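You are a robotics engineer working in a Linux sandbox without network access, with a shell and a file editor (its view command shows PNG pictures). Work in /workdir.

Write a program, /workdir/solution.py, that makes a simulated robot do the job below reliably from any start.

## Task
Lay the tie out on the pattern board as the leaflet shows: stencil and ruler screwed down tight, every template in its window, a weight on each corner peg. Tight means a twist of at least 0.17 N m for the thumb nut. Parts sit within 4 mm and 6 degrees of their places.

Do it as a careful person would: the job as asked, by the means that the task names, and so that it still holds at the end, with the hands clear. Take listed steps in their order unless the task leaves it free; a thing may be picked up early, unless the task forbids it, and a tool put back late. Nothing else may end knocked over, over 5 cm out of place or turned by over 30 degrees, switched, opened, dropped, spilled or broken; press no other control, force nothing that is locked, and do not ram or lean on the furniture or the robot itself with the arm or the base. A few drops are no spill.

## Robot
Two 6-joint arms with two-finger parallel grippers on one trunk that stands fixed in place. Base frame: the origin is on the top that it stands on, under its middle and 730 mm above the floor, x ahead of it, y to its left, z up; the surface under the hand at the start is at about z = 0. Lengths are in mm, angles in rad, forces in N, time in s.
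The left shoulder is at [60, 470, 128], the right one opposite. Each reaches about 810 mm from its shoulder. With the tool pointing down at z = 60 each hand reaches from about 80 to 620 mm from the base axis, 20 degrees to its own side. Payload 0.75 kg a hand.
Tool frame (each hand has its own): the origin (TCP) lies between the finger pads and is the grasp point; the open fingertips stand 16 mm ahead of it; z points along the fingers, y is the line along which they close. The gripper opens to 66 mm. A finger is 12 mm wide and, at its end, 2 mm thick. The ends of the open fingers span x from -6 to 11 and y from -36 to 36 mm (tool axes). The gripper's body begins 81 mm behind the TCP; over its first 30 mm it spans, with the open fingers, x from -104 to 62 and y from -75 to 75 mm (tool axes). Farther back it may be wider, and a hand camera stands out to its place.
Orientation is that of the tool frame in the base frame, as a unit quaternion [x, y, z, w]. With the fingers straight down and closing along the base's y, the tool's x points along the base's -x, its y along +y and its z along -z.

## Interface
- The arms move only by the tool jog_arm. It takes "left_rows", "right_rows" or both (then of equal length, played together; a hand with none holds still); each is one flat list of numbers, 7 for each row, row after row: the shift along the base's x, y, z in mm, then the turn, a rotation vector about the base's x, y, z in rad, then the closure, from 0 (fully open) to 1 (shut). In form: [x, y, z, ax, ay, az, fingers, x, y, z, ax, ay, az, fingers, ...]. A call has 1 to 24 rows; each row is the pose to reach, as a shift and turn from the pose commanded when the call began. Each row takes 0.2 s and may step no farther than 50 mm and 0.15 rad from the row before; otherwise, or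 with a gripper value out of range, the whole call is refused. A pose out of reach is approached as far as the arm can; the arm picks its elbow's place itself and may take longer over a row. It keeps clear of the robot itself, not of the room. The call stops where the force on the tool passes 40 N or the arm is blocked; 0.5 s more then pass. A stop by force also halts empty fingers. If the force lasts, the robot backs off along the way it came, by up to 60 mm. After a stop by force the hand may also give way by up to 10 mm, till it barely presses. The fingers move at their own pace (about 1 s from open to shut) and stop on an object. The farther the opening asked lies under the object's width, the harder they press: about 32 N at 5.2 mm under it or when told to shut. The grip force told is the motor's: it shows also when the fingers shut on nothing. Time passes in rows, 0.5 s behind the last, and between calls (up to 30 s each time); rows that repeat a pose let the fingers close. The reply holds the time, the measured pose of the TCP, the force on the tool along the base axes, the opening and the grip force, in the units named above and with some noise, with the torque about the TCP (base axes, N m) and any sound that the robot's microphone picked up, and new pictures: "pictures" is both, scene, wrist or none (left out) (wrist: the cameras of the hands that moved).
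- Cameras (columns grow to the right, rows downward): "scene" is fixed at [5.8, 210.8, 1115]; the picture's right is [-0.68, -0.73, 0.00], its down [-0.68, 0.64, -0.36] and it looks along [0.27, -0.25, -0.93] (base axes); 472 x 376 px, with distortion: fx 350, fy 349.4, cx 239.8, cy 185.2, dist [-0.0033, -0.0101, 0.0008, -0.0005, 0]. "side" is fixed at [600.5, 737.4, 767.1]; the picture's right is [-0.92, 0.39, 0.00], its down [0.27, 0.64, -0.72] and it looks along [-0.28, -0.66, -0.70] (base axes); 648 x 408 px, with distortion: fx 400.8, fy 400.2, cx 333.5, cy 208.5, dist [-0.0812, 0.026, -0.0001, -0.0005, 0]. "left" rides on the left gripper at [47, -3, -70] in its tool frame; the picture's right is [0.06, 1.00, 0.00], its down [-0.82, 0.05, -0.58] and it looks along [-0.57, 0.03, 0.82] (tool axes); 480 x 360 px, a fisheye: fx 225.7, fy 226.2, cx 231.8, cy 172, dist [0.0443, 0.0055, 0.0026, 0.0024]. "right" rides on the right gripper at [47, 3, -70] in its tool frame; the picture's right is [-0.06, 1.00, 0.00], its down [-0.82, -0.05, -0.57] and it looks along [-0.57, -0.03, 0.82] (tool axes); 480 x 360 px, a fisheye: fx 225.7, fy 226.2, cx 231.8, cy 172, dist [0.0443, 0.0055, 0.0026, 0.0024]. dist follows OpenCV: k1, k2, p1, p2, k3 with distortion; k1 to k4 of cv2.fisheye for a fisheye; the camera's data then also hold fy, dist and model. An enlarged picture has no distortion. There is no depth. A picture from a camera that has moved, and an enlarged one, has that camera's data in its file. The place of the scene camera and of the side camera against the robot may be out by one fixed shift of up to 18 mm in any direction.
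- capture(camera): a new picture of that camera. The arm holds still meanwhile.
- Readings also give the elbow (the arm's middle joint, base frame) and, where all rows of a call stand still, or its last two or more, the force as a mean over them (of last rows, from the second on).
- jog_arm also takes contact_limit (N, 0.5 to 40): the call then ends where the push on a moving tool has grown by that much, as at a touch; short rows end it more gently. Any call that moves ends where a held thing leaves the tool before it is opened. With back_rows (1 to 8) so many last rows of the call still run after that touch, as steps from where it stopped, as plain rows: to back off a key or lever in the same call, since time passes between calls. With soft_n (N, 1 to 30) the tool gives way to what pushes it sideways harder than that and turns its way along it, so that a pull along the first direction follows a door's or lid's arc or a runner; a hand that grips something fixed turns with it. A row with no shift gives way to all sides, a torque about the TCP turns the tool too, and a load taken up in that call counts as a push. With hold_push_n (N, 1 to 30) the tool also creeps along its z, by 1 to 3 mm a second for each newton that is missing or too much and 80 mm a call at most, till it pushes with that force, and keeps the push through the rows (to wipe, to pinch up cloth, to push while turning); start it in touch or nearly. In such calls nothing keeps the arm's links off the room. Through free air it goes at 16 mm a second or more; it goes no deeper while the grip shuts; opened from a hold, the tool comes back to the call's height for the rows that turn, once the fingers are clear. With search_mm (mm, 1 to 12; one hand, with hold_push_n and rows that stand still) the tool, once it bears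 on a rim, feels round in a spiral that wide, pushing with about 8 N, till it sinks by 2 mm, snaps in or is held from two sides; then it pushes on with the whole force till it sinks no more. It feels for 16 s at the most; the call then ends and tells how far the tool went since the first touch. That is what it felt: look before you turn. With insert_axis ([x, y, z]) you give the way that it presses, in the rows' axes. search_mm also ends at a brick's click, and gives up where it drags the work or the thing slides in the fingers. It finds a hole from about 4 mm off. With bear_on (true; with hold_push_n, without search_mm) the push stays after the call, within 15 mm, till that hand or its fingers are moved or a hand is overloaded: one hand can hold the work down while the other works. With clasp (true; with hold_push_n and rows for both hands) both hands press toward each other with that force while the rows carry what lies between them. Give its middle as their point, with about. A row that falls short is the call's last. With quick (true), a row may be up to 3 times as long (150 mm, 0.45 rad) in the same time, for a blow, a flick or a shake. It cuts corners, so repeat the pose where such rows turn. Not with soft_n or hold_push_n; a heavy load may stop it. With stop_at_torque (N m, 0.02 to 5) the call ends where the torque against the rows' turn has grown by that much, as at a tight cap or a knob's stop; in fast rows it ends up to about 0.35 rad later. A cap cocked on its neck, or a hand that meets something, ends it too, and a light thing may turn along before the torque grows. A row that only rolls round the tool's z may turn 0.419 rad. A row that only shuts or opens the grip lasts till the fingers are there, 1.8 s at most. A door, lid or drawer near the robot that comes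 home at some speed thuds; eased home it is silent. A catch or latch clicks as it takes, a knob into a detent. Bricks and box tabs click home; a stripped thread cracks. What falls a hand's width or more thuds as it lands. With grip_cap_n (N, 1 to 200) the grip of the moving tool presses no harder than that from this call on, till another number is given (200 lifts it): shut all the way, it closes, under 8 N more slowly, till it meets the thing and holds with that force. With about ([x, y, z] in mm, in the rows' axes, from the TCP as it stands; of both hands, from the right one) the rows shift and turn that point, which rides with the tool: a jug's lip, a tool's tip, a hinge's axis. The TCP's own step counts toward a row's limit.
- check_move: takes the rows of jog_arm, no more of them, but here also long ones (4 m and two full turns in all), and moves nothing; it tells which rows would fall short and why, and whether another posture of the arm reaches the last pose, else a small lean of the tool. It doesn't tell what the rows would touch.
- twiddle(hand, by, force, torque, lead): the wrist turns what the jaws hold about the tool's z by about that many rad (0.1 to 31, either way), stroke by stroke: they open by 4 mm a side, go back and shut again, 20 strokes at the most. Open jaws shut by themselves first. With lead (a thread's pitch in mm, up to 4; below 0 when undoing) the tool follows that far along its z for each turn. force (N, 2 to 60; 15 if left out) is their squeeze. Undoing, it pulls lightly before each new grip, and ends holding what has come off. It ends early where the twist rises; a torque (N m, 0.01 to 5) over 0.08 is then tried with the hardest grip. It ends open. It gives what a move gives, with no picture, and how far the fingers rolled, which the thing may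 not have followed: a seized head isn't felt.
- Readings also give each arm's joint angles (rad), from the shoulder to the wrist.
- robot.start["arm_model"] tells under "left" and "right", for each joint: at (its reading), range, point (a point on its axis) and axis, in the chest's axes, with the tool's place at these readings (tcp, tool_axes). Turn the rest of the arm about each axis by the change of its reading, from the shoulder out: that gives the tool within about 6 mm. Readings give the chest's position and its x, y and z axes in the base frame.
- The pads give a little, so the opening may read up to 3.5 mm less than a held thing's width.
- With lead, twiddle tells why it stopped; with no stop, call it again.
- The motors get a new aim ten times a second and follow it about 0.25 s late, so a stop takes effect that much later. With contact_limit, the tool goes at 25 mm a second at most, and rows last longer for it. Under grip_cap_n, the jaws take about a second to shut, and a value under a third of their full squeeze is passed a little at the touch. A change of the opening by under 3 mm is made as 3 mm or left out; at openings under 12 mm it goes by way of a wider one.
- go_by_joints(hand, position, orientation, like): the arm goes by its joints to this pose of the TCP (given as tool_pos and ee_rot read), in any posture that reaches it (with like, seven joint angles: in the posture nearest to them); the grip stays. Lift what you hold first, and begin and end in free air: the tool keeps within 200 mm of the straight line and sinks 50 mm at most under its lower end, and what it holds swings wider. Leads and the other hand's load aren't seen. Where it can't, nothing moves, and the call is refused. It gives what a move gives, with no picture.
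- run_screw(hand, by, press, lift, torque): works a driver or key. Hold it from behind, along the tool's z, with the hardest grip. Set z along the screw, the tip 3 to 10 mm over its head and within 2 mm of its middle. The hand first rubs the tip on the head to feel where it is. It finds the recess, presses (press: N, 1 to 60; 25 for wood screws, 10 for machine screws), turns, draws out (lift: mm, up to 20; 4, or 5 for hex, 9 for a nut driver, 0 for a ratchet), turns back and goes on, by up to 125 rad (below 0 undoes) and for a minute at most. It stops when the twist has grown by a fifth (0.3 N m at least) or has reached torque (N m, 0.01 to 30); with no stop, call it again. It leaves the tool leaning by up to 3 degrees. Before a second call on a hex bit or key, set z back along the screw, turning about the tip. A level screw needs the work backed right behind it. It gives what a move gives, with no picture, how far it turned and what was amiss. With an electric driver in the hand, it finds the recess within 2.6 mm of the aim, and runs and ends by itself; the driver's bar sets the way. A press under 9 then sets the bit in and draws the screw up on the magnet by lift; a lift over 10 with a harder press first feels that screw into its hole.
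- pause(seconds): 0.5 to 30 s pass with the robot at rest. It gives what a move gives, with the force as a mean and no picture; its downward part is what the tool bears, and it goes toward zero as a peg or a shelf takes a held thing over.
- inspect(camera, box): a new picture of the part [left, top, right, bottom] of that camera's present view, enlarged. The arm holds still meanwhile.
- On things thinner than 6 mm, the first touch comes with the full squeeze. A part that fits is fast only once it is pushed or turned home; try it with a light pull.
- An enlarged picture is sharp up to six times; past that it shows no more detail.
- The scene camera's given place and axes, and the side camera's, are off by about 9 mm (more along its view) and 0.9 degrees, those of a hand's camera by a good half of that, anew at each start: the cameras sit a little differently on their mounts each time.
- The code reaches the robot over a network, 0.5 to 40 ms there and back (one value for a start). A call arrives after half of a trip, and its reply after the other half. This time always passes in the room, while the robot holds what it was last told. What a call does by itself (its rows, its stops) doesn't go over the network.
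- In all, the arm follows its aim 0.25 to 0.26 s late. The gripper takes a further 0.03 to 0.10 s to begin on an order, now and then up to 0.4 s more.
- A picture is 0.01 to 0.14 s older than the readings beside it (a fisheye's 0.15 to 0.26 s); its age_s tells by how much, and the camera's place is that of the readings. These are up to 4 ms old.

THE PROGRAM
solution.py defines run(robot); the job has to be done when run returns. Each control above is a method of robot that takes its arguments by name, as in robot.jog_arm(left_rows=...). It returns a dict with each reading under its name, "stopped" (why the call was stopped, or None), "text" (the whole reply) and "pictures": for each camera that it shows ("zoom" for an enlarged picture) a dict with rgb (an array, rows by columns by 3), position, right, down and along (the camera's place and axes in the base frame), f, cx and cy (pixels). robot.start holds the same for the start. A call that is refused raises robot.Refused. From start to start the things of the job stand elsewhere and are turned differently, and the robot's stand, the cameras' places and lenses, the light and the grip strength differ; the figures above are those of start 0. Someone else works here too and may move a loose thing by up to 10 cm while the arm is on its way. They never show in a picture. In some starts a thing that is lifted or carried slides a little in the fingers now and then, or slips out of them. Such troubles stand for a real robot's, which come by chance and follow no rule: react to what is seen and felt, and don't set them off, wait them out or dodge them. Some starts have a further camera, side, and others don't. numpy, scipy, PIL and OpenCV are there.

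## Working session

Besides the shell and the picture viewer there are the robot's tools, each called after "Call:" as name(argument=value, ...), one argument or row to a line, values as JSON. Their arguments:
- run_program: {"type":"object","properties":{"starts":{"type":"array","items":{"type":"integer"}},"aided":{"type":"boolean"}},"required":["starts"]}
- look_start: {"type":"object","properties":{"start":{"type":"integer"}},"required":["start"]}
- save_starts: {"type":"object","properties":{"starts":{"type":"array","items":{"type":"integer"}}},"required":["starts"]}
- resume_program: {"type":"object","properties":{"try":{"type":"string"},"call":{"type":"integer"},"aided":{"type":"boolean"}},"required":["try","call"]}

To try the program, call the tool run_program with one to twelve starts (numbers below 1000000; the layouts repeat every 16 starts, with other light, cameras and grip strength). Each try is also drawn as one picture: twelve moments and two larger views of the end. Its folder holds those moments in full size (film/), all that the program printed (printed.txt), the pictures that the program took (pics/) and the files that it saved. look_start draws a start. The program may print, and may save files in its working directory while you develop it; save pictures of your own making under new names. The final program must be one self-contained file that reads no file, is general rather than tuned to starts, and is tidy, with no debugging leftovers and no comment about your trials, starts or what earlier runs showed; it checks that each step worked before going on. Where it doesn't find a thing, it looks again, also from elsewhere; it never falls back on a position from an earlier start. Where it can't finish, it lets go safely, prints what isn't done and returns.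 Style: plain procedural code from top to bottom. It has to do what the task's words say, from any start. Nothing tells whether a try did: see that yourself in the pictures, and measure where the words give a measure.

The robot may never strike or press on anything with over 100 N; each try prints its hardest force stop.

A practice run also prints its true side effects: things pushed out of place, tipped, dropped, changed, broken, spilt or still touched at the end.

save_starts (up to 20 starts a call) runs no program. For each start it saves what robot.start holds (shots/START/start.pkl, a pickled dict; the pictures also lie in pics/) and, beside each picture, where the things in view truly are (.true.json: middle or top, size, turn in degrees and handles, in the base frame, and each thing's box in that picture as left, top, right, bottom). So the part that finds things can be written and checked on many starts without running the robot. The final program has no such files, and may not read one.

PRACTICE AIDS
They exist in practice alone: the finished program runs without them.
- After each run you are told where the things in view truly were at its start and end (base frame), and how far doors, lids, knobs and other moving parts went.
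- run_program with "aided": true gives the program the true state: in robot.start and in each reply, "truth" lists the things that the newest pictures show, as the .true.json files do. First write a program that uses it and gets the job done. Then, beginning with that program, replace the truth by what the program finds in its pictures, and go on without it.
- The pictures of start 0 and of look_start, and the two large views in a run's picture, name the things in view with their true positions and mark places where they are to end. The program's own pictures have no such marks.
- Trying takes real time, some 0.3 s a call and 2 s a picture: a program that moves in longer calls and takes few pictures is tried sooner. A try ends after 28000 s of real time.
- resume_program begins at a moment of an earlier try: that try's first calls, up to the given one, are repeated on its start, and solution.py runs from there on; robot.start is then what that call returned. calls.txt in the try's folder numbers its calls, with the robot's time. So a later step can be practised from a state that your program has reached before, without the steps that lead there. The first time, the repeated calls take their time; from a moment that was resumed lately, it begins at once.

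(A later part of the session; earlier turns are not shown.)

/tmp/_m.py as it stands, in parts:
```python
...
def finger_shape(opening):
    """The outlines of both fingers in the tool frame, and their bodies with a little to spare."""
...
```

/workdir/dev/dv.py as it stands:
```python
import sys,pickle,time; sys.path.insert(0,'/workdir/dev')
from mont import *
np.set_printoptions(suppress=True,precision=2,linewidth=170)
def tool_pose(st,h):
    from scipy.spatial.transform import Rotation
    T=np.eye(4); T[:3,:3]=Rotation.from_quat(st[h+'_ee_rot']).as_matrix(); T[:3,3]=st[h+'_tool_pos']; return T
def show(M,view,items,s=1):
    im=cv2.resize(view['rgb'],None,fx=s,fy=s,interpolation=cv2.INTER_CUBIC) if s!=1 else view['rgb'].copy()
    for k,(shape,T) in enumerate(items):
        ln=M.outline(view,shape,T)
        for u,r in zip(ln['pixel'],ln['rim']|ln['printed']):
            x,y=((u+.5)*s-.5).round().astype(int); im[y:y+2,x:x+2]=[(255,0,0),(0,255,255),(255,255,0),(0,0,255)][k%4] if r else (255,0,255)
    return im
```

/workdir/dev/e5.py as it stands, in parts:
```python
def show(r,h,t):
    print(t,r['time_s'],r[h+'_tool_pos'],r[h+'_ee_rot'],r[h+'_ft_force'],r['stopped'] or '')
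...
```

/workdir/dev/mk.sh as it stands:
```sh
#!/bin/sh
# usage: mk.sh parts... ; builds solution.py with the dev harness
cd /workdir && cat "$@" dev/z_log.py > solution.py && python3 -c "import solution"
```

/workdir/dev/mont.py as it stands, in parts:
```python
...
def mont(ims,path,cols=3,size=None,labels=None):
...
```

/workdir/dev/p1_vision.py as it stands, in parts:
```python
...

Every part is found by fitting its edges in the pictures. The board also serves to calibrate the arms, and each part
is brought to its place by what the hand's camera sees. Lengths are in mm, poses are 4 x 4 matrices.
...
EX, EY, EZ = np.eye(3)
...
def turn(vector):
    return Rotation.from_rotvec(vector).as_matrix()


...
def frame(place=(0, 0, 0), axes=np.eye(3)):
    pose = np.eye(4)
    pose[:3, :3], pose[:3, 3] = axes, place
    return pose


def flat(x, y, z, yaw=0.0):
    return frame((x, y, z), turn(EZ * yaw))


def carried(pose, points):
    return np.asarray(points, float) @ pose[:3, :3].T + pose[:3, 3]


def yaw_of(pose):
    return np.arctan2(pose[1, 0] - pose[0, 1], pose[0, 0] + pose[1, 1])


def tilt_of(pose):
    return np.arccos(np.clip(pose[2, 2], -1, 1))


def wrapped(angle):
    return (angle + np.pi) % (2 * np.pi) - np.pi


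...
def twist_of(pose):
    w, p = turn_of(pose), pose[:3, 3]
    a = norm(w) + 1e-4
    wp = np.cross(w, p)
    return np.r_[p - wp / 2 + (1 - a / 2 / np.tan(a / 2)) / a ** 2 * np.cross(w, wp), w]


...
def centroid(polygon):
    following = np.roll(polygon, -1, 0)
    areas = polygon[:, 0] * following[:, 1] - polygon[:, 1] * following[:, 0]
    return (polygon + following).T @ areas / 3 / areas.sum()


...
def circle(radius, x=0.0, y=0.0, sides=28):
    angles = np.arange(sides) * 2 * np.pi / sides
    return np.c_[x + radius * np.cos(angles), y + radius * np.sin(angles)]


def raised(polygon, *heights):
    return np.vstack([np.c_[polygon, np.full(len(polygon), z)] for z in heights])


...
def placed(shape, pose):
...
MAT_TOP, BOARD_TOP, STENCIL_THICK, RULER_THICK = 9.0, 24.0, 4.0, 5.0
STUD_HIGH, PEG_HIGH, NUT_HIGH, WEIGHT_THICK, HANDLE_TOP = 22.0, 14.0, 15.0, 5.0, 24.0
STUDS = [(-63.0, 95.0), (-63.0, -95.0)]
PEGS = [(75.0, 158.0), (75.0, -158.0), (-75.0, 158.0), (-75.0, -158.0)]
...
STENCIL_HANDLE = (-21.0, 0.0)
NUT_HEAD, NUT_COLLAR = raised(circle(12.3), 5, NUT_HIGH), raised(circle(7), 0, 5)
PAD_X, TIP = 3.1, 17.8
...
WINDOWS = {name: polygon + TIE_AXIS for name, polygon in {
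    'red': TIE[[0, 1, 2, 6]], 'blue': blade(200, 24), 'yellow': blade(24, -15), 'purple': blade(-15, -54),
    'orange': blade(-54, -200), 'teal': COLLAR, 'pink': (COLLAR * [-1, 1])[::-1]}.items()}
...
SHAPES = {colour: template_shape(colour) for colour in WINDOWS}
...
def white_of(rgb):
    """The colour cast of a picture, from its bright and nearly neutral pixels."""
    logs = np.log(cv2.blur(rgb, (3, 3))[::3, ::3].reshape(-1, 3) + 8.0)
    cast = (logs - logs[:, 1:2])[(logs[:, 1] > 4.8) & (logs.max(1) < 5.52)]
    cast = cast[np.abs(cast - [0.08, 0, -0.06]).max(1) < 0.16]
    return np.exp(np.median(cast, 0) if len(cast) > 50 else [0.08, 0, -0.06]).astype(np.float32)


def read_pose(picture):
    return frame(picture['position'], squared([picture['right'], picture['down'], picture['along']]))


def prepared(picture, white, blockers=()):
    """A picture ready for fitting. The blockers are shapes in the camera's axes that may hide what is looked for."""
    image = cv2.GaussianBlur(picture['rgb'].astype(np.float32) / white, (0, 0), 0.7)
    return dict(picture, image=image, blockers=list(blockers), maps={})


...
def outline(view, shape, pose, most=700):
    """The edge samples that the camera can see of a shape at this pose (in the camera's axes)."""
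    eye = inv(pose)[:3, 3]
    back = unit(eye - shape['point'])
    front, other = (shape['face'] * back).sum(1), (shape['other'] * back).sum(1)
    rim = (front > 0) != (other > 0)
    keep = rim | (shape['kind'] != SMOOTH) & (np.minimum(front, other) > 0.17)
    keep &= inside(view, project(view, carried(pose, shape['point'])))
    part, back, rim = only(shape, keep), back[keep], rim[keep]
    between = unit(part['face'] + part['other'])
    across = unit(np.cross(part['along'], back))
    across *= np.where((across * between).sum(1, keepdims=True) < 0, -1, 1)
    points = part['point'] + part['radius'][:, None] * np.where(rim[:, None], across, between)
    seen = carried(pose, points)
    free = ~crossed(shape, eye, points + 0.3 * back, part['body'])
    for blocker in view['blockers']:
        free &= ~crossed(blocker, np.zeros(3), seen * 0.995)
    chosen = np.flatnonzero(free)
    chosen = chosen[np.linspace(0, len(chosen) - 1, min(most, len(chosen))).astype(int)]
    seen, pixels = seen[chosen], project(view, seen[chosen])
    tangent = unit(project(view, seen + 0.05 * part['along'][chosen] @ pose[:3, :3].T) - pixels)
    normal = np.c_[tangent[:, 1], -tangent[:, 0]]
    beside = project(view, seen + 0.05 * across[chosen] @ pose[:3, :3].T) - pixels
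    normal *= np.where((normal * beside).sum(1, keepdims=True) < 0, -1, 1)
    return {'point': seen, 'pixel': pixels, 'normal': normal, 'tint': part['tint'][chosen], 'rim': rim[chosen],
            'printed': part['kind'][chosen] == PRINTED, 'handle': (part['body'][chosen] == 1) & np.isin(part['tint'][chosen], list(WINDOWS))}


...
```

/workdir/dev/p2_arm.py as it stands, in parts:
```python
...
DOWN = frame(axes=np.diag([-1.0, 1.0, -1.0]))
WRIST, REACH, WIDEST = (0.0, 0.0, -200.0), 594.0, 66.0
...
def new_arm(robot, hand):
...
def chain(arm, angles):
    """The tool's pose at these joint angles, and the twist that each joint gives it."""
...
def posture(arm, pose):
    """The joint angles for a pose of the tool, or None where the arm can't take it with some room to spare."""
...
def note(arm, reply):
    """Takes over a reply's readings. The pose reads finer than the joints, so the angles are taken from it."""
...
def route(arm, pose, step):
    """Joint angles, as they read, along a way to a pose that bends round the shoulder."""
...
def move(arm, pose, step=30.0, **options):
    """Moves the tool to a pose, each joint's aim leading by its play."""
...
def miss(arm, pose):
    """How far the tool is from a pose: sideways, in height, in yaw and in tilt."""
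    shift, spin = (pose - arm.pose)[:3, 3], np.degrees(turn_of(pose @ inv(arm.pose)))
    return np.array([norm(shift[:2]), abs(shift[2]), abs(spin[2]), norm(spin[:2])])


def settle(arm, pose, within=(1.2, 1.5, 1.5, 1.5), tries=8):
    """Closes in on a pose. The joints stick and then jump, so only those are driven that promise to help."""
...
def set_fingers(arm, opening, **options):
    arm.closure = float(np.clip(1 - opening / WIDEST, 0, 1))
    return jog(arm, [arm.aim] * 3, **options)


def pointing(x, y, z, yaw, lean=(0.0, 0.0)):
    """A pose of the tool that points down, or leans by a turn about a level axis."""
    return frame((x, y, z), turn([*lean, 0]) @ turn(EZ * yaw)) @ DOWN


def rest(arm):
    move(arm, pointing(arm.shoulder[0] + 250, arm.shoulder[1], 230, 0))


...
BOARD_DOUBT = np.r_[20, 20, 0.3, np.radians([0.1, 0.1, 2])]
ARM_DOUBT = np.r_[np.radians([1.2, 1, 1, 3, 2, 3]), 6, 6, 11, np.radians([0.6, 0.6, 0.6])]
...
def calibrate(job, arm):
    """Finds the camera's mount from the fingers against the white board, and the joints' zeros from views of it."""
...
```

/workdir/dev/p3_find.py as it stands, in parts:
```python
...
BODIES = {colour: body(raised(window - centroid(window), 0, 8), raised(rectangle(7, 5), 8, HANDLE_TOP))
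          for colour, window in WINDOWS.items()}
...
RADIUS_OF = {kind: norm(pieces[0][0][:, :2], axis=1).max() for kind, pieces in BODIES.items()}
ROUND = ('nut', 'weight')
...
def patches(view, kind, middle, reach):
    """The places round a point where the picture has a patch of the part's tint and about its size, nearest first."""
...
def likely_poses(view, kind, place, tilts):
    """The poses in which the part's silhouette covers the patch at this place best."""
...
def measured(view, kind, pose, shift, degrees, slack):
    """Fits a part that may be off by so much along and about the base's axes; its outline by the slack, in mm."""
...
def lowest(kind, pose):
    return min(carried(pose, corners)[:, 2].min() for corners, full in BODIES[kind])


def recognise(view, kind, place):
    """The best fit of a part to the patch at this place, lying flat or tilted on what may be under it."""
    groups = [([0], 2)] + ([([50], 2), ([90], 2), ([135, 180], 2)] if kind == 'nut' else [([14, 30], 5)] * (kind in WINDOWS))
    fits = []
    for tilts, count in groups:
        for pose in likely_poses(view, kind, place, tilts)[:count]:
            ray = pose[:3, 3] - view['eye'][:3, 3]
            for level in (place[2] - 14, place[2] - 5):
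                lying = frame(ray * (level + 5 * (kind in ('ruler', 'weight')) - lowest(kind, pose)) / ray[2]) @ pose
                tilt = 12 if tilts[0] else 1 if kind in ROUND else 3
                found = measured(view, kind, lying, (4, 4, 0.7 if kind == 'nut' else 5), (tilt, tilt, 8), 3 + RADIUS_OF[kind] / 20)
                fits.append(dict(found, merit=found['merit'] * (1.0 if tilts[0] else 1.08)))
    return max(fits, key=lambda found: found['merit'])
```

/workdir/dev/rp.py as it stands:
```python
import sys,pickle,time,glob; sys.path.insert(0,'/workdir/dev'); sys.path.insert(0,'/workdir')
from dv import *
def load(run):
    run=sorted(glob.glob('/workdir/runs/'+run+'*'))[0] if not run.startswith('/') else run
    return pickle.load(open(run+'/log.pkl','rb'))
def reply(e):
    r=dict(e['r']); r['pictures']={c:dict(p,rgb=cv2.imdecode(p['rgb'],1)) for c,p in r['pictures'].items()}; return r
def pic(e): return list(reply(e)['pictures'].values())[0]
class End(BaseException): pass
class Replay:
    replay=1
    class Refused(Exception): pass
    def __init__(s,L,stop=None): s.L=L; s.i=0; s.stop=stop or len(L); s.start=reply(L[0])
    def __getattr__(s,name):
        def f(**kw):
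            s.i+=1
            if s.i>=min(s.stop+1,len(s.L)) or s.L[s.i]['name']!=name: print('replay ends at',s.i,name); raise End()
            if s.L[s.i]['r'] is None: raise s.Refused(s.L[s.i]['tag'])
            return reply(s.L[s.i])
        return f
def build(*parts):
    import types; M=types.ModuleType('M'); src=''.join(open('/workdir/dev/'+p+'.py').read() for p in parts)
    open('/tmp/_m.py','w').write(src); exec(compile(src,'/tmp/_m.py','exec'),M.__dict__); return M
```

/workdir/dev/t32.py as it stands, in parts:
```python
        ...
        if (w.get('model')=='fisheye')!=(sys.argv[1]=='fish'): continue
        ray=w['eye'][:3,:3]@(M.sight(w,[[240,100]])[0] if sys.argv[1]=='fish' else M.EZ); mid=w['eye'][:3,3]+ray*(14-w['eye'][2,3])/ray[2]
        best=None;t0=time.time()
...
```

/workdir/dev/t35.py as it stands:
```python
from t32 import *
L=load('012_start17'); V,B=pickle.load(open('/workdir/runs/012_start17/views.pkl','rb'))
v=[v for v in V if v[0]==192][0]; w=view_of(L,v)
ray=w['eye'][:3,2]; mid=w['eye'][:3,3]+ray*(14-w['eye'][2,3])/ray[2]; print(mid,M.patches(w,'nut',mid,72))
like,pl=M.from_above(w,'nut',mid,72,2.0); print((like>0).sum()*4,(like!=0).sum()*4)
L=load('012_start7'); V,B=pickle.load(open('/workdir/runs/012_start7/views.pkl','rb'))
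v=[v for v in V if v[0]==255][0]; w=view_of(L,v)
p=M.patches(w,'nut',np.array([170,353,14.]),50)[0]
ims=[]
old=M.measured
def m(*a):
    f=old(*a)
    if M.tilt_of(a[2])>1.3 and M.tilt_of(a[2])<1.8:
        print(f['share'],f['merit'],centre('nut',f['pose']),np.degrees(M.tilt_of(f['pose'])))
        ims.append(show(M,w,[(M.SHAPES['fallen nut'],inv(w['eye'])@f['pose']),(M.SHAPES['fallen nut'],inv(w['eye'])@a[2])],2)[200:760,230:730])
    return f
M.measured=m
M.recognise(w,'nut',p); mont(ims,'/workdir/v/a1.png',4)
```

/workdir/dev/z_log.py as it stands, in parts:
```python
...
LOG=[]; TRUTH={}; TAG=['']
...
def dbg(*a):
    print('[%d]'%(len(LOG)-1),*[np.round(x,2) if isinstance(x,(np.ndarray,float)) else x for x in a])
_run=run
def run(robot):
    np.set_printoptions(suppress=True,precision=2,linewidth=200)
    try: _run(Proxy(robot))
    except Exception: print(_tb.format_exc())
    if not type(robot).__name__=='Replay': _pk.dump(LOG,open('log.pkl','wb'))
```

View /workdir/v/a1.png

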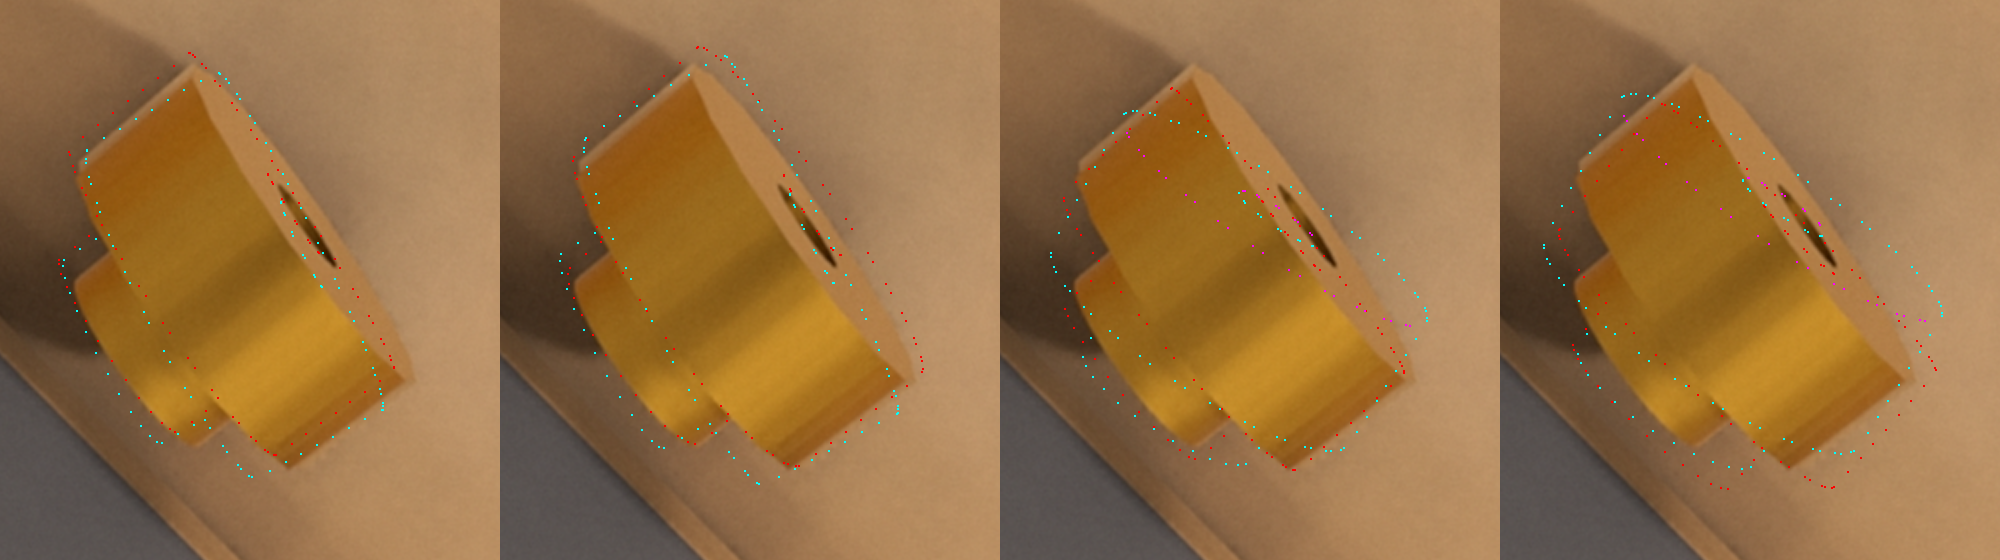

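```bash
cd /workdir && python3 - <<'EOF'
s=open('/workdir/dev/p1_vision.py').read()
s=s.replace("(np.minimum(front, other) > 0.17)","(np.minimum(front, other) > np.where(shape['tint'] == 'brass', 0, 0.17))")
s=s.replace("NUT_HEAD, NUT_COLLAR = raised(circle(12.3), 5,","NUT_HEAD, NUT_COLLAR = raised(circle(12.2), 5,")
open('/workdir/dev/p1_vision.py','w').write(s)
EOF
cd dev; sed -i "s/ray=w\['eye'\]\[:3,:3\]@(M.sight(w,\[\[240,100\]\])\[0\] if sys.argv\[1\]=='fish' else M.EZ)/ray=w['eye'][:3,:3]@M.sight(w,[[240,100 if sys.argv[1]=='fish' else 240]])[0]/" t32.py; python3 t35.py; python3 t32.py zoom 2 7 13 17 | grep nut;  python3 t32.py fish 2 7 13 17 | grep -E "nut|yellow|stencil|patch"
```

```text
[182.91 121.39  14.  ] []
12 1964
0.7142857142857143 0.4997951347874108 [171.05 350.12  12.65] 89.62541778072148
0.5357142857142857 0.28034972671956077 [171.26 349.75  14.27] 92.93656673545647
0.24817518248175183 0.1428471190472663 [172.07 350.49  11.36] 95.68433122324589
0.21014492753623187 0.12871170551177114 [170.66 347.93  20.42] 96.24432336372966
2 nut 0.75 90 0.44 [-2.8  1.9  2.8] yaw -83.2 tilt 53.4/54 0.2s
2 nut 0.90 72 0.51 [-3.5  0.5  6.5] yaw -41.9 tilt 2.1/0 0.2s
7 nut 0.91 73 0.50 [ 0.9 -1.4  2.2] yaw -140.2 tilt 1.7/0 0.2s
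7 nut 0.66 91 0.38 [ 1.8 -2.6 -0.7] yaw -166.5 tilt 92.5/90 0.2s
13 nut 0.70 56 0.43 [-6.2  0.9  2.2] yaw -3.4 tilt 2.0/0 0.2s
13 nut 0.91 73 0.54 [-3.2  2.   1.3] yaw -32.3 tilt 1.3/0 0.2s
17 nut 0.93 74 0.47 [-6.2  0.4  6.3] yaw 130.3 tilt 1.4/0 0.2s
17 nut 0.93 74 0.72 [-6.2  0.1  2.2] yaw 14.6 tilt 1.2/0 0.2s
2 stencil 0.66 256 0.50 [-3.   2.4 -0.3] yaw 0.8 tilt 0.3/0 0.1s
2 nut 0.91 109 0.68 [-2.5  1.5  0.7] yaw -71.3 tilt 52.7/54 0.1s
2 nut 1.00 80 0.67 [-4.1 -0.5  7.9] yaw -42.0 tilt 0.6/0 0.1s
2 yellow 0.94 114 0.58 [ 2.2  3.1 -1.8] yaw -1.0 tilt 1.9/0 0.4s
7 stencil 0.84 228 0.55 [ 0.7 -5.1  0.6] yaw -0.6 tilt 0.2/0 0.1s
7 nut 0.99 79 0.67 [ 1.  -1.9  0.4] yaw -141.6 tilt 1.1/0 0.1s
7 nut 0.93 129 0.45 [ 2.4 -3.2 -1. ] yaw -163.3 tilt 96.5/90 0.1s
7 yellow 0.93 118 0.65 [-7.5 -1.2 -3.8] yaw -1.5 tilt 6.7/20 0.4s
13 stencil 0.76 290 0.52 [-5.6  3.1  1.1] yaw 0.7 tilt 0.1/0 0.1s
13 nut 1.00 80 0.76 [-6.1  0.4  2. ] yaw -6.0 tilt 1.7/0 0.1s
13 nut 0.91 73 0.66 [-3.3  1.5  0.1] yaw -33.0 tilt 0.6/0 0.1s
13 yellow 1.00 121 0.66 [ 2.6  2.2 -0.6] yaw -0.3 tilt 21.9/21 0.4s
17 stencil 0.87 232 0.43 [-6.1  0.4 -0.8] yaw -0.6 tilt 0.1/0 0.1s
17 nut 0.93 74 0.55 [-5.   0.4  0.4] yaw 131.2 tilt 0.7/0 0.1s
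17 nut 1.00 80 0.79 [-6.1 -0.1  1.3] yaw 14.0 tilt 1.2/0 0.1s
17 yellow 1.00 121 0.78 [-9.3  0.6 -0. ] yaw -0.3 tilt 1.3/0 0.4s
```

View /workdir/v/a1.png

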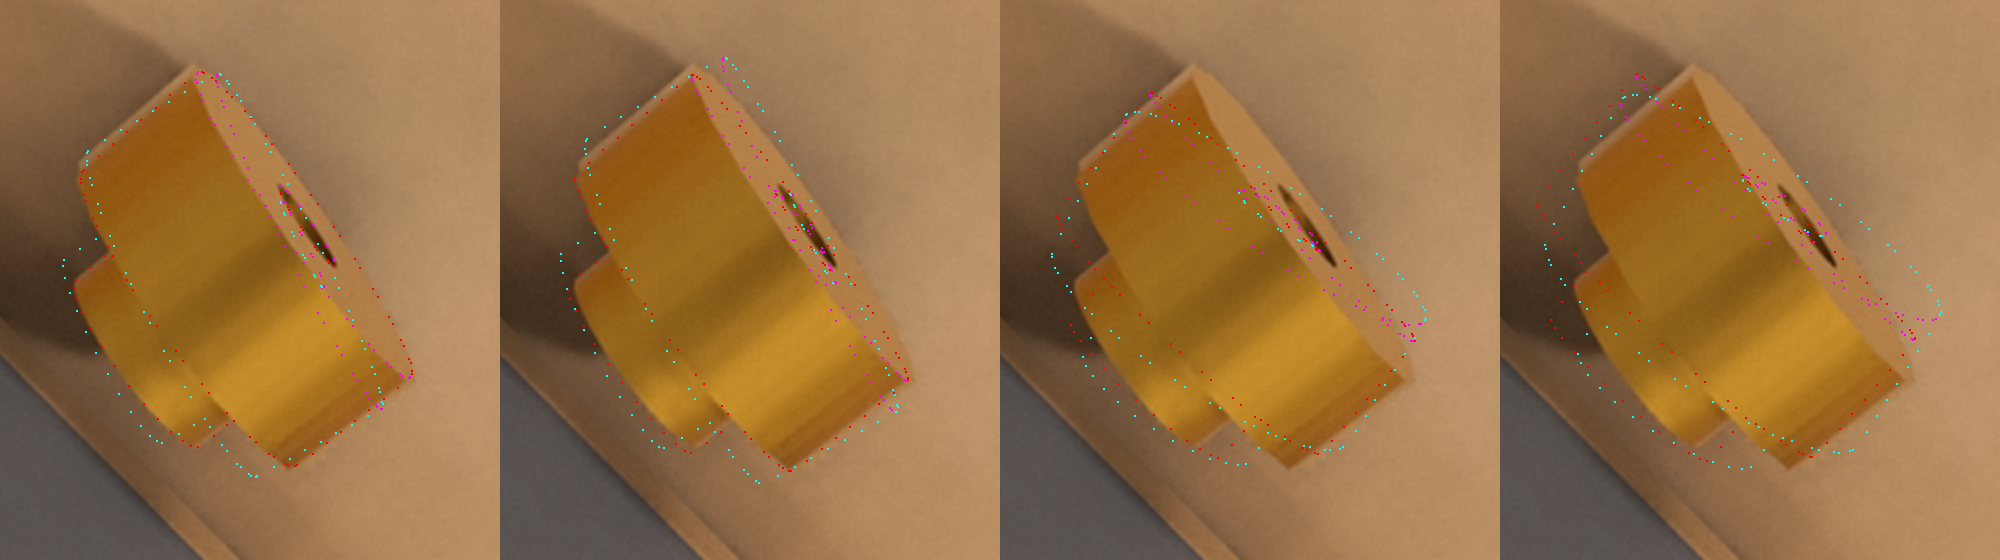

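```bash
cd /workdir && python3 - <<'EOF'
s=open('/workdir/dev/p1_vision.py').read()
def rep(a,b,n=1):
    global s
    assert s.count(a)>=1,a
    s=s.replace(a,b)
rep("raised(circle(12.2), 5,","raised(circle(12.35), 5,")
open('/workdir/dev/p1_vision.py','w').write(s)
s=open('/workdir/dev/p3_find.py').read()
rep("0.7 if kind == 'nut' else 5","0.7 if kind == 'nut' and tilts[0] else 5")
open('/workdir/dev/p3_find.py','w').write(s)
s=open('/workdir/dev/z_log.py').read()
rep("_run=run","""def checkpoint(name,job):
    rs=[(o,o.robot) for o in job.arms+[job]]
    for o,r in rs: o.robot=None
    _pk.dump((len(LOG)-1+BASE[0],job),open('cp_%s.pkl'%name,'wb')); print('checkpoint',name,len(LOG)-1+BASE[0])
    for o,r in rs: o.robot=r
BASE=[0]
def restore(robot,path):
    import glob
    n,job=_pk.load(open(sorted(glob.glob('/workdir/runs/'+path+'.pkl'))[-1],'rb')); BASE[0]=n; job.robot=robot
    for a in job.arms:
        a.robot=robot; p=a.pose; note(a,robot.start); print('restored',a.hand,np.round(np.abs(p-a.pose).max(),2))
    return job
VIEWS=[]
_look=look
def look(arm,*a,**k):
    v=_look(arm,*a,**k); VIEWS.append(dict(i=len(LOG)-1,tag=TAG[0],hand=arm.hand,eye=v['eye'],mount=arm.mount,opening=arm.opening,white=arm.white,pose=arm.pose,fits=[])); v['log']=VIEWS[-1]; return v
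_fit=fit
def fit(view,shape,pose,*a,**k):
    f=_fit(view,shape,pose,*a,**k)
    if 'log' in view: view['log']['fits'].append(([n for n in SHAPES if SHAPES[n] is shape],pose,f['pose'],f['share'],f['merit'],f['count'])); view['log']['blockers']=[dict(hulls=b['hulls'],plates=[(p[0],None,p[2]) for p in b['plates']]) for b in view['blockers']]
    return f
_run=run""")
rep("_pk.dump(LOG,open('log.pkl','wb'))","_pk.dump(LOG,open('log.pkl','wb')); _pk.dump(VIEWS,open('views.pkl','wb'))")
open('/workdir/dev/z_log.py','w').write(s)
EOF
cat > dev/p4_handle.py <<'EOF'

# ---------------------------------------------------------------- the job and the search for its parts

def new_job(robot):
    def part(kind, x, y, z):
        return SimpleNamespace(kind=kind, goal=flat(x, y, z), pose=None, done=False)

    parts = [part('stencil', 0, 0, 0), part('ruler', STUDS[0][0], 0, STENCIL_THICK)]
    parts += [part('nut', *at, STENCIL_THICK + RULER_THICK) for at in STUDS]
    parts += [part(colour, *centroid(WINDOWS[colour]), 0) for colour in ('blue', 'red', 'orange', 'purple', 'yellow', 'teal', 'pink')]
    parts += [part('weight', *at, 0) for at in PEGS]
    return SimpleNamespace(robot=robot, arms=[new_arm(robot, hand) for hand in ('left', 'right')], parts=parts, board=None,
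                           errors=np.zeros(30), spread=np.diag(np.r_[BOARD_DOUBT, ARM_DOUBT, ARM_DOUBT] ** 2), sightings=[])


def find_board(job):
    picture = job.robot.capture(camera='scene')['pictures']['scene']
    view = dict(prepared(picture, white_of(picture['rgb'])), eye=read_pose(picture))
    fits = [measured(view, 'board', pose, 15, (1, 1, 5), 15) for place in patches(view, 'board', np.array([400, 0, BOARD_TOP]), 400)
            for pose in likely_poses(view, 'board', place, [0])[:2]]
    dbg('board',[(round(f['share'],2),round(f['merit'],2),f['pose'][:3,3].round(),round(np.degrees(yaw_of(f['pose'])))) for f in fits])
    pose = max(fits, key=lambda found: found['merit'])['pose']
    job.board = job.first_board = flat(*pose[:2, 3], BOARD_TOP, yaw_of(pose))


def spot(job, arm, view, kind):
    """Looks closely at each patch of a part's tint that isn't a known part. Gives the poses of those that are one."""
    known = [part.pose[:3, 3] for part in job.parts if part.kind == kind and part.pose is not None]
    poses = []
    for place in patches(view, kind, np.r_[view['eye'][:2, 3], 14.0], 330):
        if all(norm((place - other)[:2]) > 20 for other in known):
            close = view if RADIUS_OF[kind] > 100 else look(arm, place, RADIUS_OF[kind] + 20)
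            found = recognise(close, kind, place)
            dbg('spot',kind,place,found['share'],found['count'],found['merit'],found['pose'][:3,3],np.degrees(tilt_of(found['pose'])))
            if found['share'] > 0.6 and found['count'] > 45 and found['merit'] > 0.3:
                poses.append(found['pose'])
                known.append(found['pose'][:3, 3])
    return poses


def survey(job, arms):
    for arm in arms:
        for x in (300, 440, 140):
            move(arm, pointing(x, arm.side * 250, 230, 0))
            set_fingers(arm, WIDEST)
            view = look(arm)
            for kind in sorted({part.kind for part in job.parts if part.pose is None}):
                for part, pose in zip([p for p in job.parts if p.kind == kind and p.pose is None], spot(job, arm, view, kind)):
                    part.pose = pose
        rest(arm)


# ---------------------------------------------------------------- handling

HAND = np.array([(x, y, z) for x in (-104, -20, 62) for y in (-75, 0, 75) for z in (-81, -111, -170)] + [(70, 0, -60)], float)


def room(job, arm, pose):
    """How far the hand and what it holds stay from the arm's foot, the trunk and the leaflet behind the board."""
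    points = carried(pose, HAND)
    gap = points[:, 2].min() - 25
    if arm.held:
        points = np.vstack([points, carried(pose @ arm.hold, BODIES[arm.held.kind][0][0])])
    x, y, z = carried(inv(job.board), points).T
    return min(gap, norm((points - arm.shoulder)[:, :2], axis=1).min() - 85, norm(points[:, :2], axis=1).min() - 55,
               np.maximum(140 + 0.5 * z - x, np.abs(y) - 220).min())


def strain(job, arm, pose):
    """How awkward a pose is for an arm; infinite where it can't be taken."""
    gap = room(job, arm, pose)
    angles = posture(arm, pose) if gap > 0 else None
    if angles is None:
        return np.inf
    stretch = norm(carried(pose, WRIST) - arm.shoulder)
    return max(0, (stretch - 555) / 30) ** 2 + max(0, 1 - gap / 30) + (angles[5] / 2.4) ** 4 + (tilt_of(pose @ DOWN) / 0.35) ** 2


def grips(kind):
    """The poses of the tool in the part's axes in which the part can be held, each with the width between the pads."""
    def grip(x, y, tips, yaw, lean=0.0):
        return pointing(x, y, tips + 5, yaw) @ frame(axes=turn(EY * lean)) @ frame((-PAD_X, 0, 5 - TIP - 4 * abs(lean)))

    quarters, leans = np.arange(4) * np.pi / 2, (0, 0.2, -0.2, 0.38, -0.38)
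    if kind in WINDOWS:
        return [(grip(0, 0, 10.5, yaw, lean), width) for yaw, width in zip(quarters, (10, 14) * 2) for lean in leans]
    if kind == 'stencil':
        return [(grip(*STENCIL_HANDLE, 8, yaw, lean), width) for yaw, width in zip(quarters, (32, 12) * 2) for lean in leans]
    if kind == 'ruler':
        return [(grip(0, 0, -2, yaw), 45) for yaw in quarters[1::2]]
    return [(grip(0, 0, 3 if kind == 'nut' else -2, yaw), 24.7 if kind == 'nut' else 50) for yaw in np.arange(12) * np.pi / 6]


def above(pose, height):
    return frame(EZ * height) @ pose


def travel(job, arm, pose):
    """Goes to a pose over the top of everything on the table, by a way that leaves room."""
    def lifted(pose):
        low = lowest(arm.held.kind, pose @ arm.hold) if arm.held else pose[2, 3] - TIP - 10
        return above(pose, max(0, 64 - low))

    def tightest(stops):
        return min(room(job, arm, chain(arm, angles + arm.offsets)[0]) for angles in route(arm, stops, 30))

    if norm((pose - arm.pose)[:2, 3]) > 12 or miss(arm, pose)[2] > 10:
        if lifted(arm.pose)[2, 3] > arm.pose[2, 3] + 4:
            move(arm, lifted(arm.pose), 15)
        end = lifted(pose)
        if tightest(end) < 0:
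            hub = (330, arm.side * 250, max(arm.pose[2, 3], end[2, 3]))
            move(arm, frame(hub, arm.pose[:3, :3]))
            move(arm, frame(hub, end[:3, :3]))
        move(arm, end)
    if miss(arm, pose)[1] > 4:
        move(arm, pose, 15)


def measure_hold(arm, shift, degrees):
    """Sees where the held part is in the hand."""
    view, pose = look(arm), arm.pose @ arm.hold
    found = measured(view, arm.held.kind, pose, shift, degrees, 2 * shift)
    if RADIUS_OF[arm.held.kind] < 100:
        found = measured(look(arm, found['pose'][:3, 3], RADIUS_OF[arm.held.kind] + 5), arm.held.kind, found['pose'], shift, degrees, 1.5)
    hold = inv(arm.pose) @ found['pose']
    d=twist_of(inv(arm.hold)@hold); dbg('hold',found['share'],found['count'],found['merit'],d[:3],np.degrees(d[3:]),arm.opening)
    if found['share'] > 0.55:
        arm.hold = hold
    return found['share'] > 0.55


def pick(job, arm, part, grip, width):
    travel(job, arm, above(part.pose @ grip, 55))
    set_fingers(arm, min(WIDEST, width + 18))
    view = look(arm)
    if RADIUS_OF[part.kind] < 100:
        view = look(arm, part.pose[:3, 3], RADIUS_OF[part.kind] + 15)
    found = recognise(view, part.kind, carried(part.pose, EZ * 5))
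    pose = found['pose']
    if part.kind in ROUND + ('ruler',):
        spin = wrapped(yaw_of(part.pose) - yaw_of(pose))
        pose = pose @ flat(0, 0, 0, spin if part.kind in ROUND else np.pi * round(spin / np.pi))
    if tilt_of(pose) < 0.07:
        pose = flat(*pose[:3, 3], yaw_of(pose))
    dbg('pick',part.kind,found['share'],found['merit'],pose[:3,3],(pose-part.pose)[:3,3],np.degrees(tilt_of(found['pose'])))
    part.pose = pose
    tool = pose @ grip
    settle(arm, tool @ frame(-EZ * 20), (2, 3, 2, 2.5), 4)
    move(arm, tool, 7, contact_limit=6)
    ok=settle(arm, tool, (1.5, 1.2, 1.5, 1.5), 6)
    dbg('at grip',ok,miss(arm,tool))
    reply = set_fingers(arm, 0)
    dbg('closed',arm.opening,reply[arm.hand+'_grasp_force'],miss(arm,tool))
    arm.held, arm.hold = part, inv(grip)
    move(arm, above(arm.pose, 25), 8)
    return measure_hold(arm, 2, 4)


def choose(job, part, goal, arms=None):
    options = [(strain(job, arm, part.pose @ grip) / 3 + strain(job, arm, goal @ grip), n, arm, grip, width)
               for arm in arms or job.arms for n, (grip, width) in enumerate(grips(part.kind))]
    best=min(options, key=lambda option: option[0]); dbg('choose',part.kind,best[0],best[1],best[2].hand)
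    return best[2:] if best[0] < np.inf else None


def sighted(job, arm, kind='board'):
    """Where the hand's camera sees the board or the stencil on it."""
    view = look(arm)
    hiding = [(part.kind, job.board @ part.goal) for part in job.parts if part.done and part.kind != kind]
    if arm.held:
        hiding.append((arm.held.kind, arm.pose @ arm.hold))
    view['blockers'] += [placed(SHAPES[name], inv(view['eye']) @ pose) for name, pose in hiding]
    found = measured(view, kind, job.board, (0.7, 0.7, 0.4), 0.15, 2.5)
    d=twist_of(inv(job.board)@found['pose']); dbg('sighted',kind,found['share'],found['count'],d[:3],np.degrees(d[3:]))
    return found['pose'] if found['share'] > 0.5 else job.board
EOF
cat > dev/e7.py <<'EOF'

def run(robot):
    job=new_job(robot)
    for a in job.arms: rest(a)
    find_board(job)
    TAG[0]='cal'
    for a in job.arms: dbg(calibrate(job,a),len(job.sightings))
    dbg(job.board[:3,3],np.degrees(yaw_of(job.board)))
    TAG[0]='survey'; survey(job,job.arms)
    dbg([p.kind for p in job.parts if p.pose is None])
    a=job.arms[0]; TAG[0]='stud'
    at=carried(job.board,(*STUDS[0],12))
    move(a,pointing(at[0]-10,at[1]+35,80,-1.2,(0,0))); look(a); look(a,at,18)
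    move(a,pointing(at[0]-10,at[1]+45,60,-1.57,(-0.5,0))); look(a); look(a,at,18)
    move(a,above(a.pose,60))
    checkpoint('surveyed',job)
    part=job.parts[0]; TAG[0]='pick'
    a,grip,width=choose(job,part,job.board@part.goal)
    pick(job,a,part,grip,width)
    TAG[0]='carry'
    travel(job,a,above(job.board@part.goal@inv(a.hold),STUD_HIGH+10))
    measure_hold(a,1,2); B=sighted(job,a)
    robot.capture(camera='scene')
    checkpoint('over',job)
EOF
dev/mk.sh dev/p1_vision.py dev/p2_arm.py dev/p3_find.py dev/p4_handle.py dev/e7.py
```

```text
(no output)
```

Call:
run_program(
  starts=[0],
  aided=true,
)

```text
start 0: the program ran to its end; ended at 186 s after 133 calls; force stops 0; side effects: none; picture: runs/013_start0/film.png
truly, at the start (base frame, mm): pattern board middle [395.0, -10.0, 28.0], turned -90.0 degrees; tie stencil middle [427.0, 365.0, 21.0], turned -124.0 degrees; guide ruler middle [230.0, -10.0, 20.0], turned -90.0 degrees; knot template middle [510.0, -437.0, 21.0], turned -137.0 degrees; upper blade template middle [452.0, -275.0, 21.0], turned -176.0 degrees; middle blade template middle [303.0, -459.0, 19.0], turned 18.0 degrees; lower blade template middle [310.0, -260.0, 21.0], turned -100.0 degrees; tip template middle [408.0, -424.0, 21.0], turned -114.0 degrees; collar template middle [474.0, -335.0, 21.0], turned -110.0 degrees; collar template middle [391.0, -265.0, 21.0], turned -75.0 degrees; pattern weight middle [228.0, 175.0, 20.0], turned -90.0 degrees; pattern weight middle [228.0, -195.0, 20.0], turned -90.0 degrees; pattern weight middle [228.0, -285.0, 20.0], turned -90.0 degrees; pattern weight middle [228.0, -375.0, 20.0], turned -90.0 degrees; thumb nut middle [106.0, 351.0, 8.0], turned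 -86.0 degrees; thumb nut middle [212.0, 418.0, 17.0], turned -103.0 degrees
truly, at the end (base frame, mm): pattern board middle [395.0, -10.0, 28.0], turned -90.0 degrees; tie stencil middle [423.0, 366.0, 21.0], turned -124.0 degrees; guide ruler middle [230.0, -10.0, 20.0], turned -90.0 degrees; knot template middle [510.0, -437.0, 21.0], turned -137.0 degrees; upper blade template middle [452.0, -275.0, 21.0], turned -176.0 degrees; middle blade template middle [303.0, -459.0, 19.0], turned 18.0 degrees; lower blade template middle [310.0, -260.0, 21.0], turned -100.0 degrees; tip template middle [408.0, -424.0, 21.0], turned -114.0 degrees; collar template middle [474.0, -335.0, 21.0], turned -110.0 degrees; collar template middle [391.0, -265.0, 21.0], turned -75.0 degrees; pattern weight middle [228.0, 175.0, 20.0], turned -90.0 degrees; pattern weight middle [228.0, -195.0, 20.0], turned -90.0 degrees; pattern weight middle [228.0, -285.0, 20.0], turned -90.0 degrees; pattern weight middle [228.0, -375.0, 20.0], turned -90.0 degrees; thumb nut middle [106.0, 351.0, 8.0], turned -86.0 degrees; thumb nut middle [212.0, 418.0, 17.0], turned -103.0 degrees
[3] board [(np.float64(0.9), np.float64(0.74), array([395.,   3.,  49.]), 0), (np.float64(0.57), np.float64(0.51), array([395.,   3.,  48.]), 180), (np.float64(0.07), np.float64(0.05), array([362.,   6.,  22.]), 163), (np.float64(0.14), np.float64(0.09), array([362.,   8.,  25.]), -17), (np.float64(0.9), np.float64(0.73), array([395.,   3.,  48.]), 0), (np.float64(0.4), np.float64(0.29), array([402.,  -2.,  32.]), 180)]
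[47] True 14
[76] True 23
[76] [389.52 -10.55  23.73] -0.51
[79] spot ruler [228.08  32.61  14.  ] 0.96 253 0.74 [224.95 -10.92  12.45] 2.28
[79] spot stencil [407.44 339.5   14.  ] 0.94 315 0.66 [424.95 365.23   7.54] 0.15
[80] spot weight [233.2  174.18  14.  ] 0.85 85 0.69 [224.66 176.91  14.79] 0.76
[87] spot nut [103.71 352.57  14.  ] 1.0 80 0.63 [104.14 351.21   5.08] 0.24
[88] spot nut [212.51 422.12  14.  ] 0.98 78 0.74 [208.4  416.34  14.04] 0.19
[89] spot yellow [103.72 352.55  14.  ] 0.09 18 0.06 [ 91.95 344.92  28.45] 40.04
[90] spot yellow [212.5  422.27  14.  ] 0.2 27 0.09 [203.26 419.15  17.73] 33.34
[95] spot blue [ 444.75 -277.12   14.  ] 1.0 131 0.53 [ 446.61 -276.01    9.22] 0.69
[96] spot orange [ 388.01 -422.64   14.  ] 0.95 64 0.47 [ 398.77 -423.33    6.94] 1.27
[97] spot pink [ 466.59 -337.39   14.  ] 1.0 123 0.69 [ 468.01 -336.73    8.19] 1.9
[98] spot purple [ 302.26 -260.64   14.  ] 1.0 136 0.8 [ 302.92 -260.13    8.34] 0.81
[99] spot teal [ 381.75 -265.74   14.  ] 1.0 101 0.62 [ 382.76 -265.94    8.68] 0.93
[100] spot weight [ 229.49 -286.52   14.  ] 0.83 69 0.76 [ 220.79 -284.52   21.98] 5.5
[101] spot weight [ 233.29 -193.4    14.  ] 0.87 60 0.83 [ 220.98 -194.03   12.09] 2.39
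[102] spot weight [ 220.78 -377.62   14.  ] 0.69 96 0.58 [ 219.81 -375.6    14.71] 0.13
[103] spot yellow [ 293.55 -455.29   14.  ] 0.96 120 0.65 [ 293.68 -456.33    6.22] 16.71
[107] spot red [ 500.82 -437.27   14.  ] 0.96 104 0.56 [ 504.86 -441.99    2.2 ] 1.87
[111] []
checkpoint surveyed 118
[118] choose stencil 0.54 2 left
[122] pick stencil 0.71 0.62 [424.57 364.8    6.47] [-0.38 -0.44 -1.07] 0.16
[125] at grip True [1.35 0.26 0.11 0.54]
[126] closed 31.5 32.4 [0.58 0.03 0.16 0.36]
[128] hold 0.9 188 0.68 [ 0.52  0.07 -0.03] [ 0.37 -0.1   0.24] 31.5
  [129] STOPPED stopped in row 4 (left hand): the held thing left the tool; the commanded pose is now the measured one
[131] hold 0.0 1 0.0 [ 0. -0. -0.] [ 0.  0. -0.] 0.0
[132] sighted board 0.99 77 [ 0.88 -0.27  0.23] [ 0.03 -0.08  0.19]
checkpoint over 133
```

```bash
cd /workdir/dev && cat >> rp.py <<'EOF'
def views(run):
    run=sorted(glob.glob('/workdir/runs/'+run+'*'))[0]; return pickle.load(open(run+'/views.pkl','rb'))
def rebuilt(M,L,v,fingers=True):
    from numpy.linalg import inv
    return dict(M.prepared(pic(L[v['i']]),v['white'],[M.placed(M.finger_shape(v['opening']),inv(v['mount']))] if fingers else []),eye=v['eye'])
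def sheet(M,run,lo,hi,path='/workdir/v/a1.png',cols=4,size=None,pick=None):
    L=load(run); ims=[];lab=[]
    for v in views(run):
        if (lo<=v['i']<=hi) if pick is None else v['i'] in pick:
            w=rebuilt(M,L,v); best={}
            for f in v['fits']:
                if f[0] and (f[0][0] not in best or f[4]>best[f[0][0]][4]): best[f[0][0]]=f
            ims.append(show(M,w,[(M.SHAPES[k],f[2]) for k,f in best.items()])); lab.append('%d %s'%(v['i'],' '.join('%s %.2f'%(k,f[3]) for k,f in best.items())))
    mont(ims,path,cols,size,lab)
ALL=('p1_vision','p2_arm','p3_find','p4_handle')
EOF
cat > t36.py <<'EOF'
from rp import *
M=build(*ALL); sheet(M,'013',112,133)
L=load('013')
for i in range(123,131):
    e=L[i]; print(i,e['name'],{k:(len(v)//7 if k.endswith('rows') else v) for k,v in e['kw'].items()}); r=e['r']; print('   ',r['time_s'],r['left_tool_pos'],r['left_ft_force'],r['left_gripper_width'],r['left_grasp_force'])
print(L[129]['r']['text'][:1500])
EOF
python3 t36.py
```

```text
123 jog_arm {'left_rows': 3}
    174.4 [406.5, 378.5, 56.1] [0.7, -0.1, 1.5] 50.0 0.2
124 jog_arm {'left_rows': 4, 'contact_limit': 6}
    175.9 [411.7, 379.4, 36.9] [0.9, 0.8, 2.3] 50.0 0.1
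125 jog_arm {'left_rows': 3}
    177.1 [409.9, 377.7, 36.3] [-1.4, -0.1, 1.3] 50.0 0.0
126 jog_arm {'left_rows': 3}
    178.6 [410.8, 377.2, 36.1] [1.4, 0.6, 3.9] 31.5 32.4
127 jog_arm {'left_rows': 5}
    180.2 [407.8, 377.3, 57.4] [1.4, 0.3, -5.1] 31.5 32.0
128 capture {'camera': 'left'}Traceback (most recent call last):
  File "/workdir/dev/t36.py", line 5, in <module>
    e=L[i]; print(i,e['name'],{k:(len(v)//7 if k.endswith('rows') else v) for k,v in e['kw'].items()}); r=e['r']; print('   ',r['time_s'],r['left_tool_pos'],r['left_ft_force'],r['left_gripper_width'],r['left_grasp_force'])
                                                                                                                              ~^^^^^^^^^^
KeyError: 'time_s'
```

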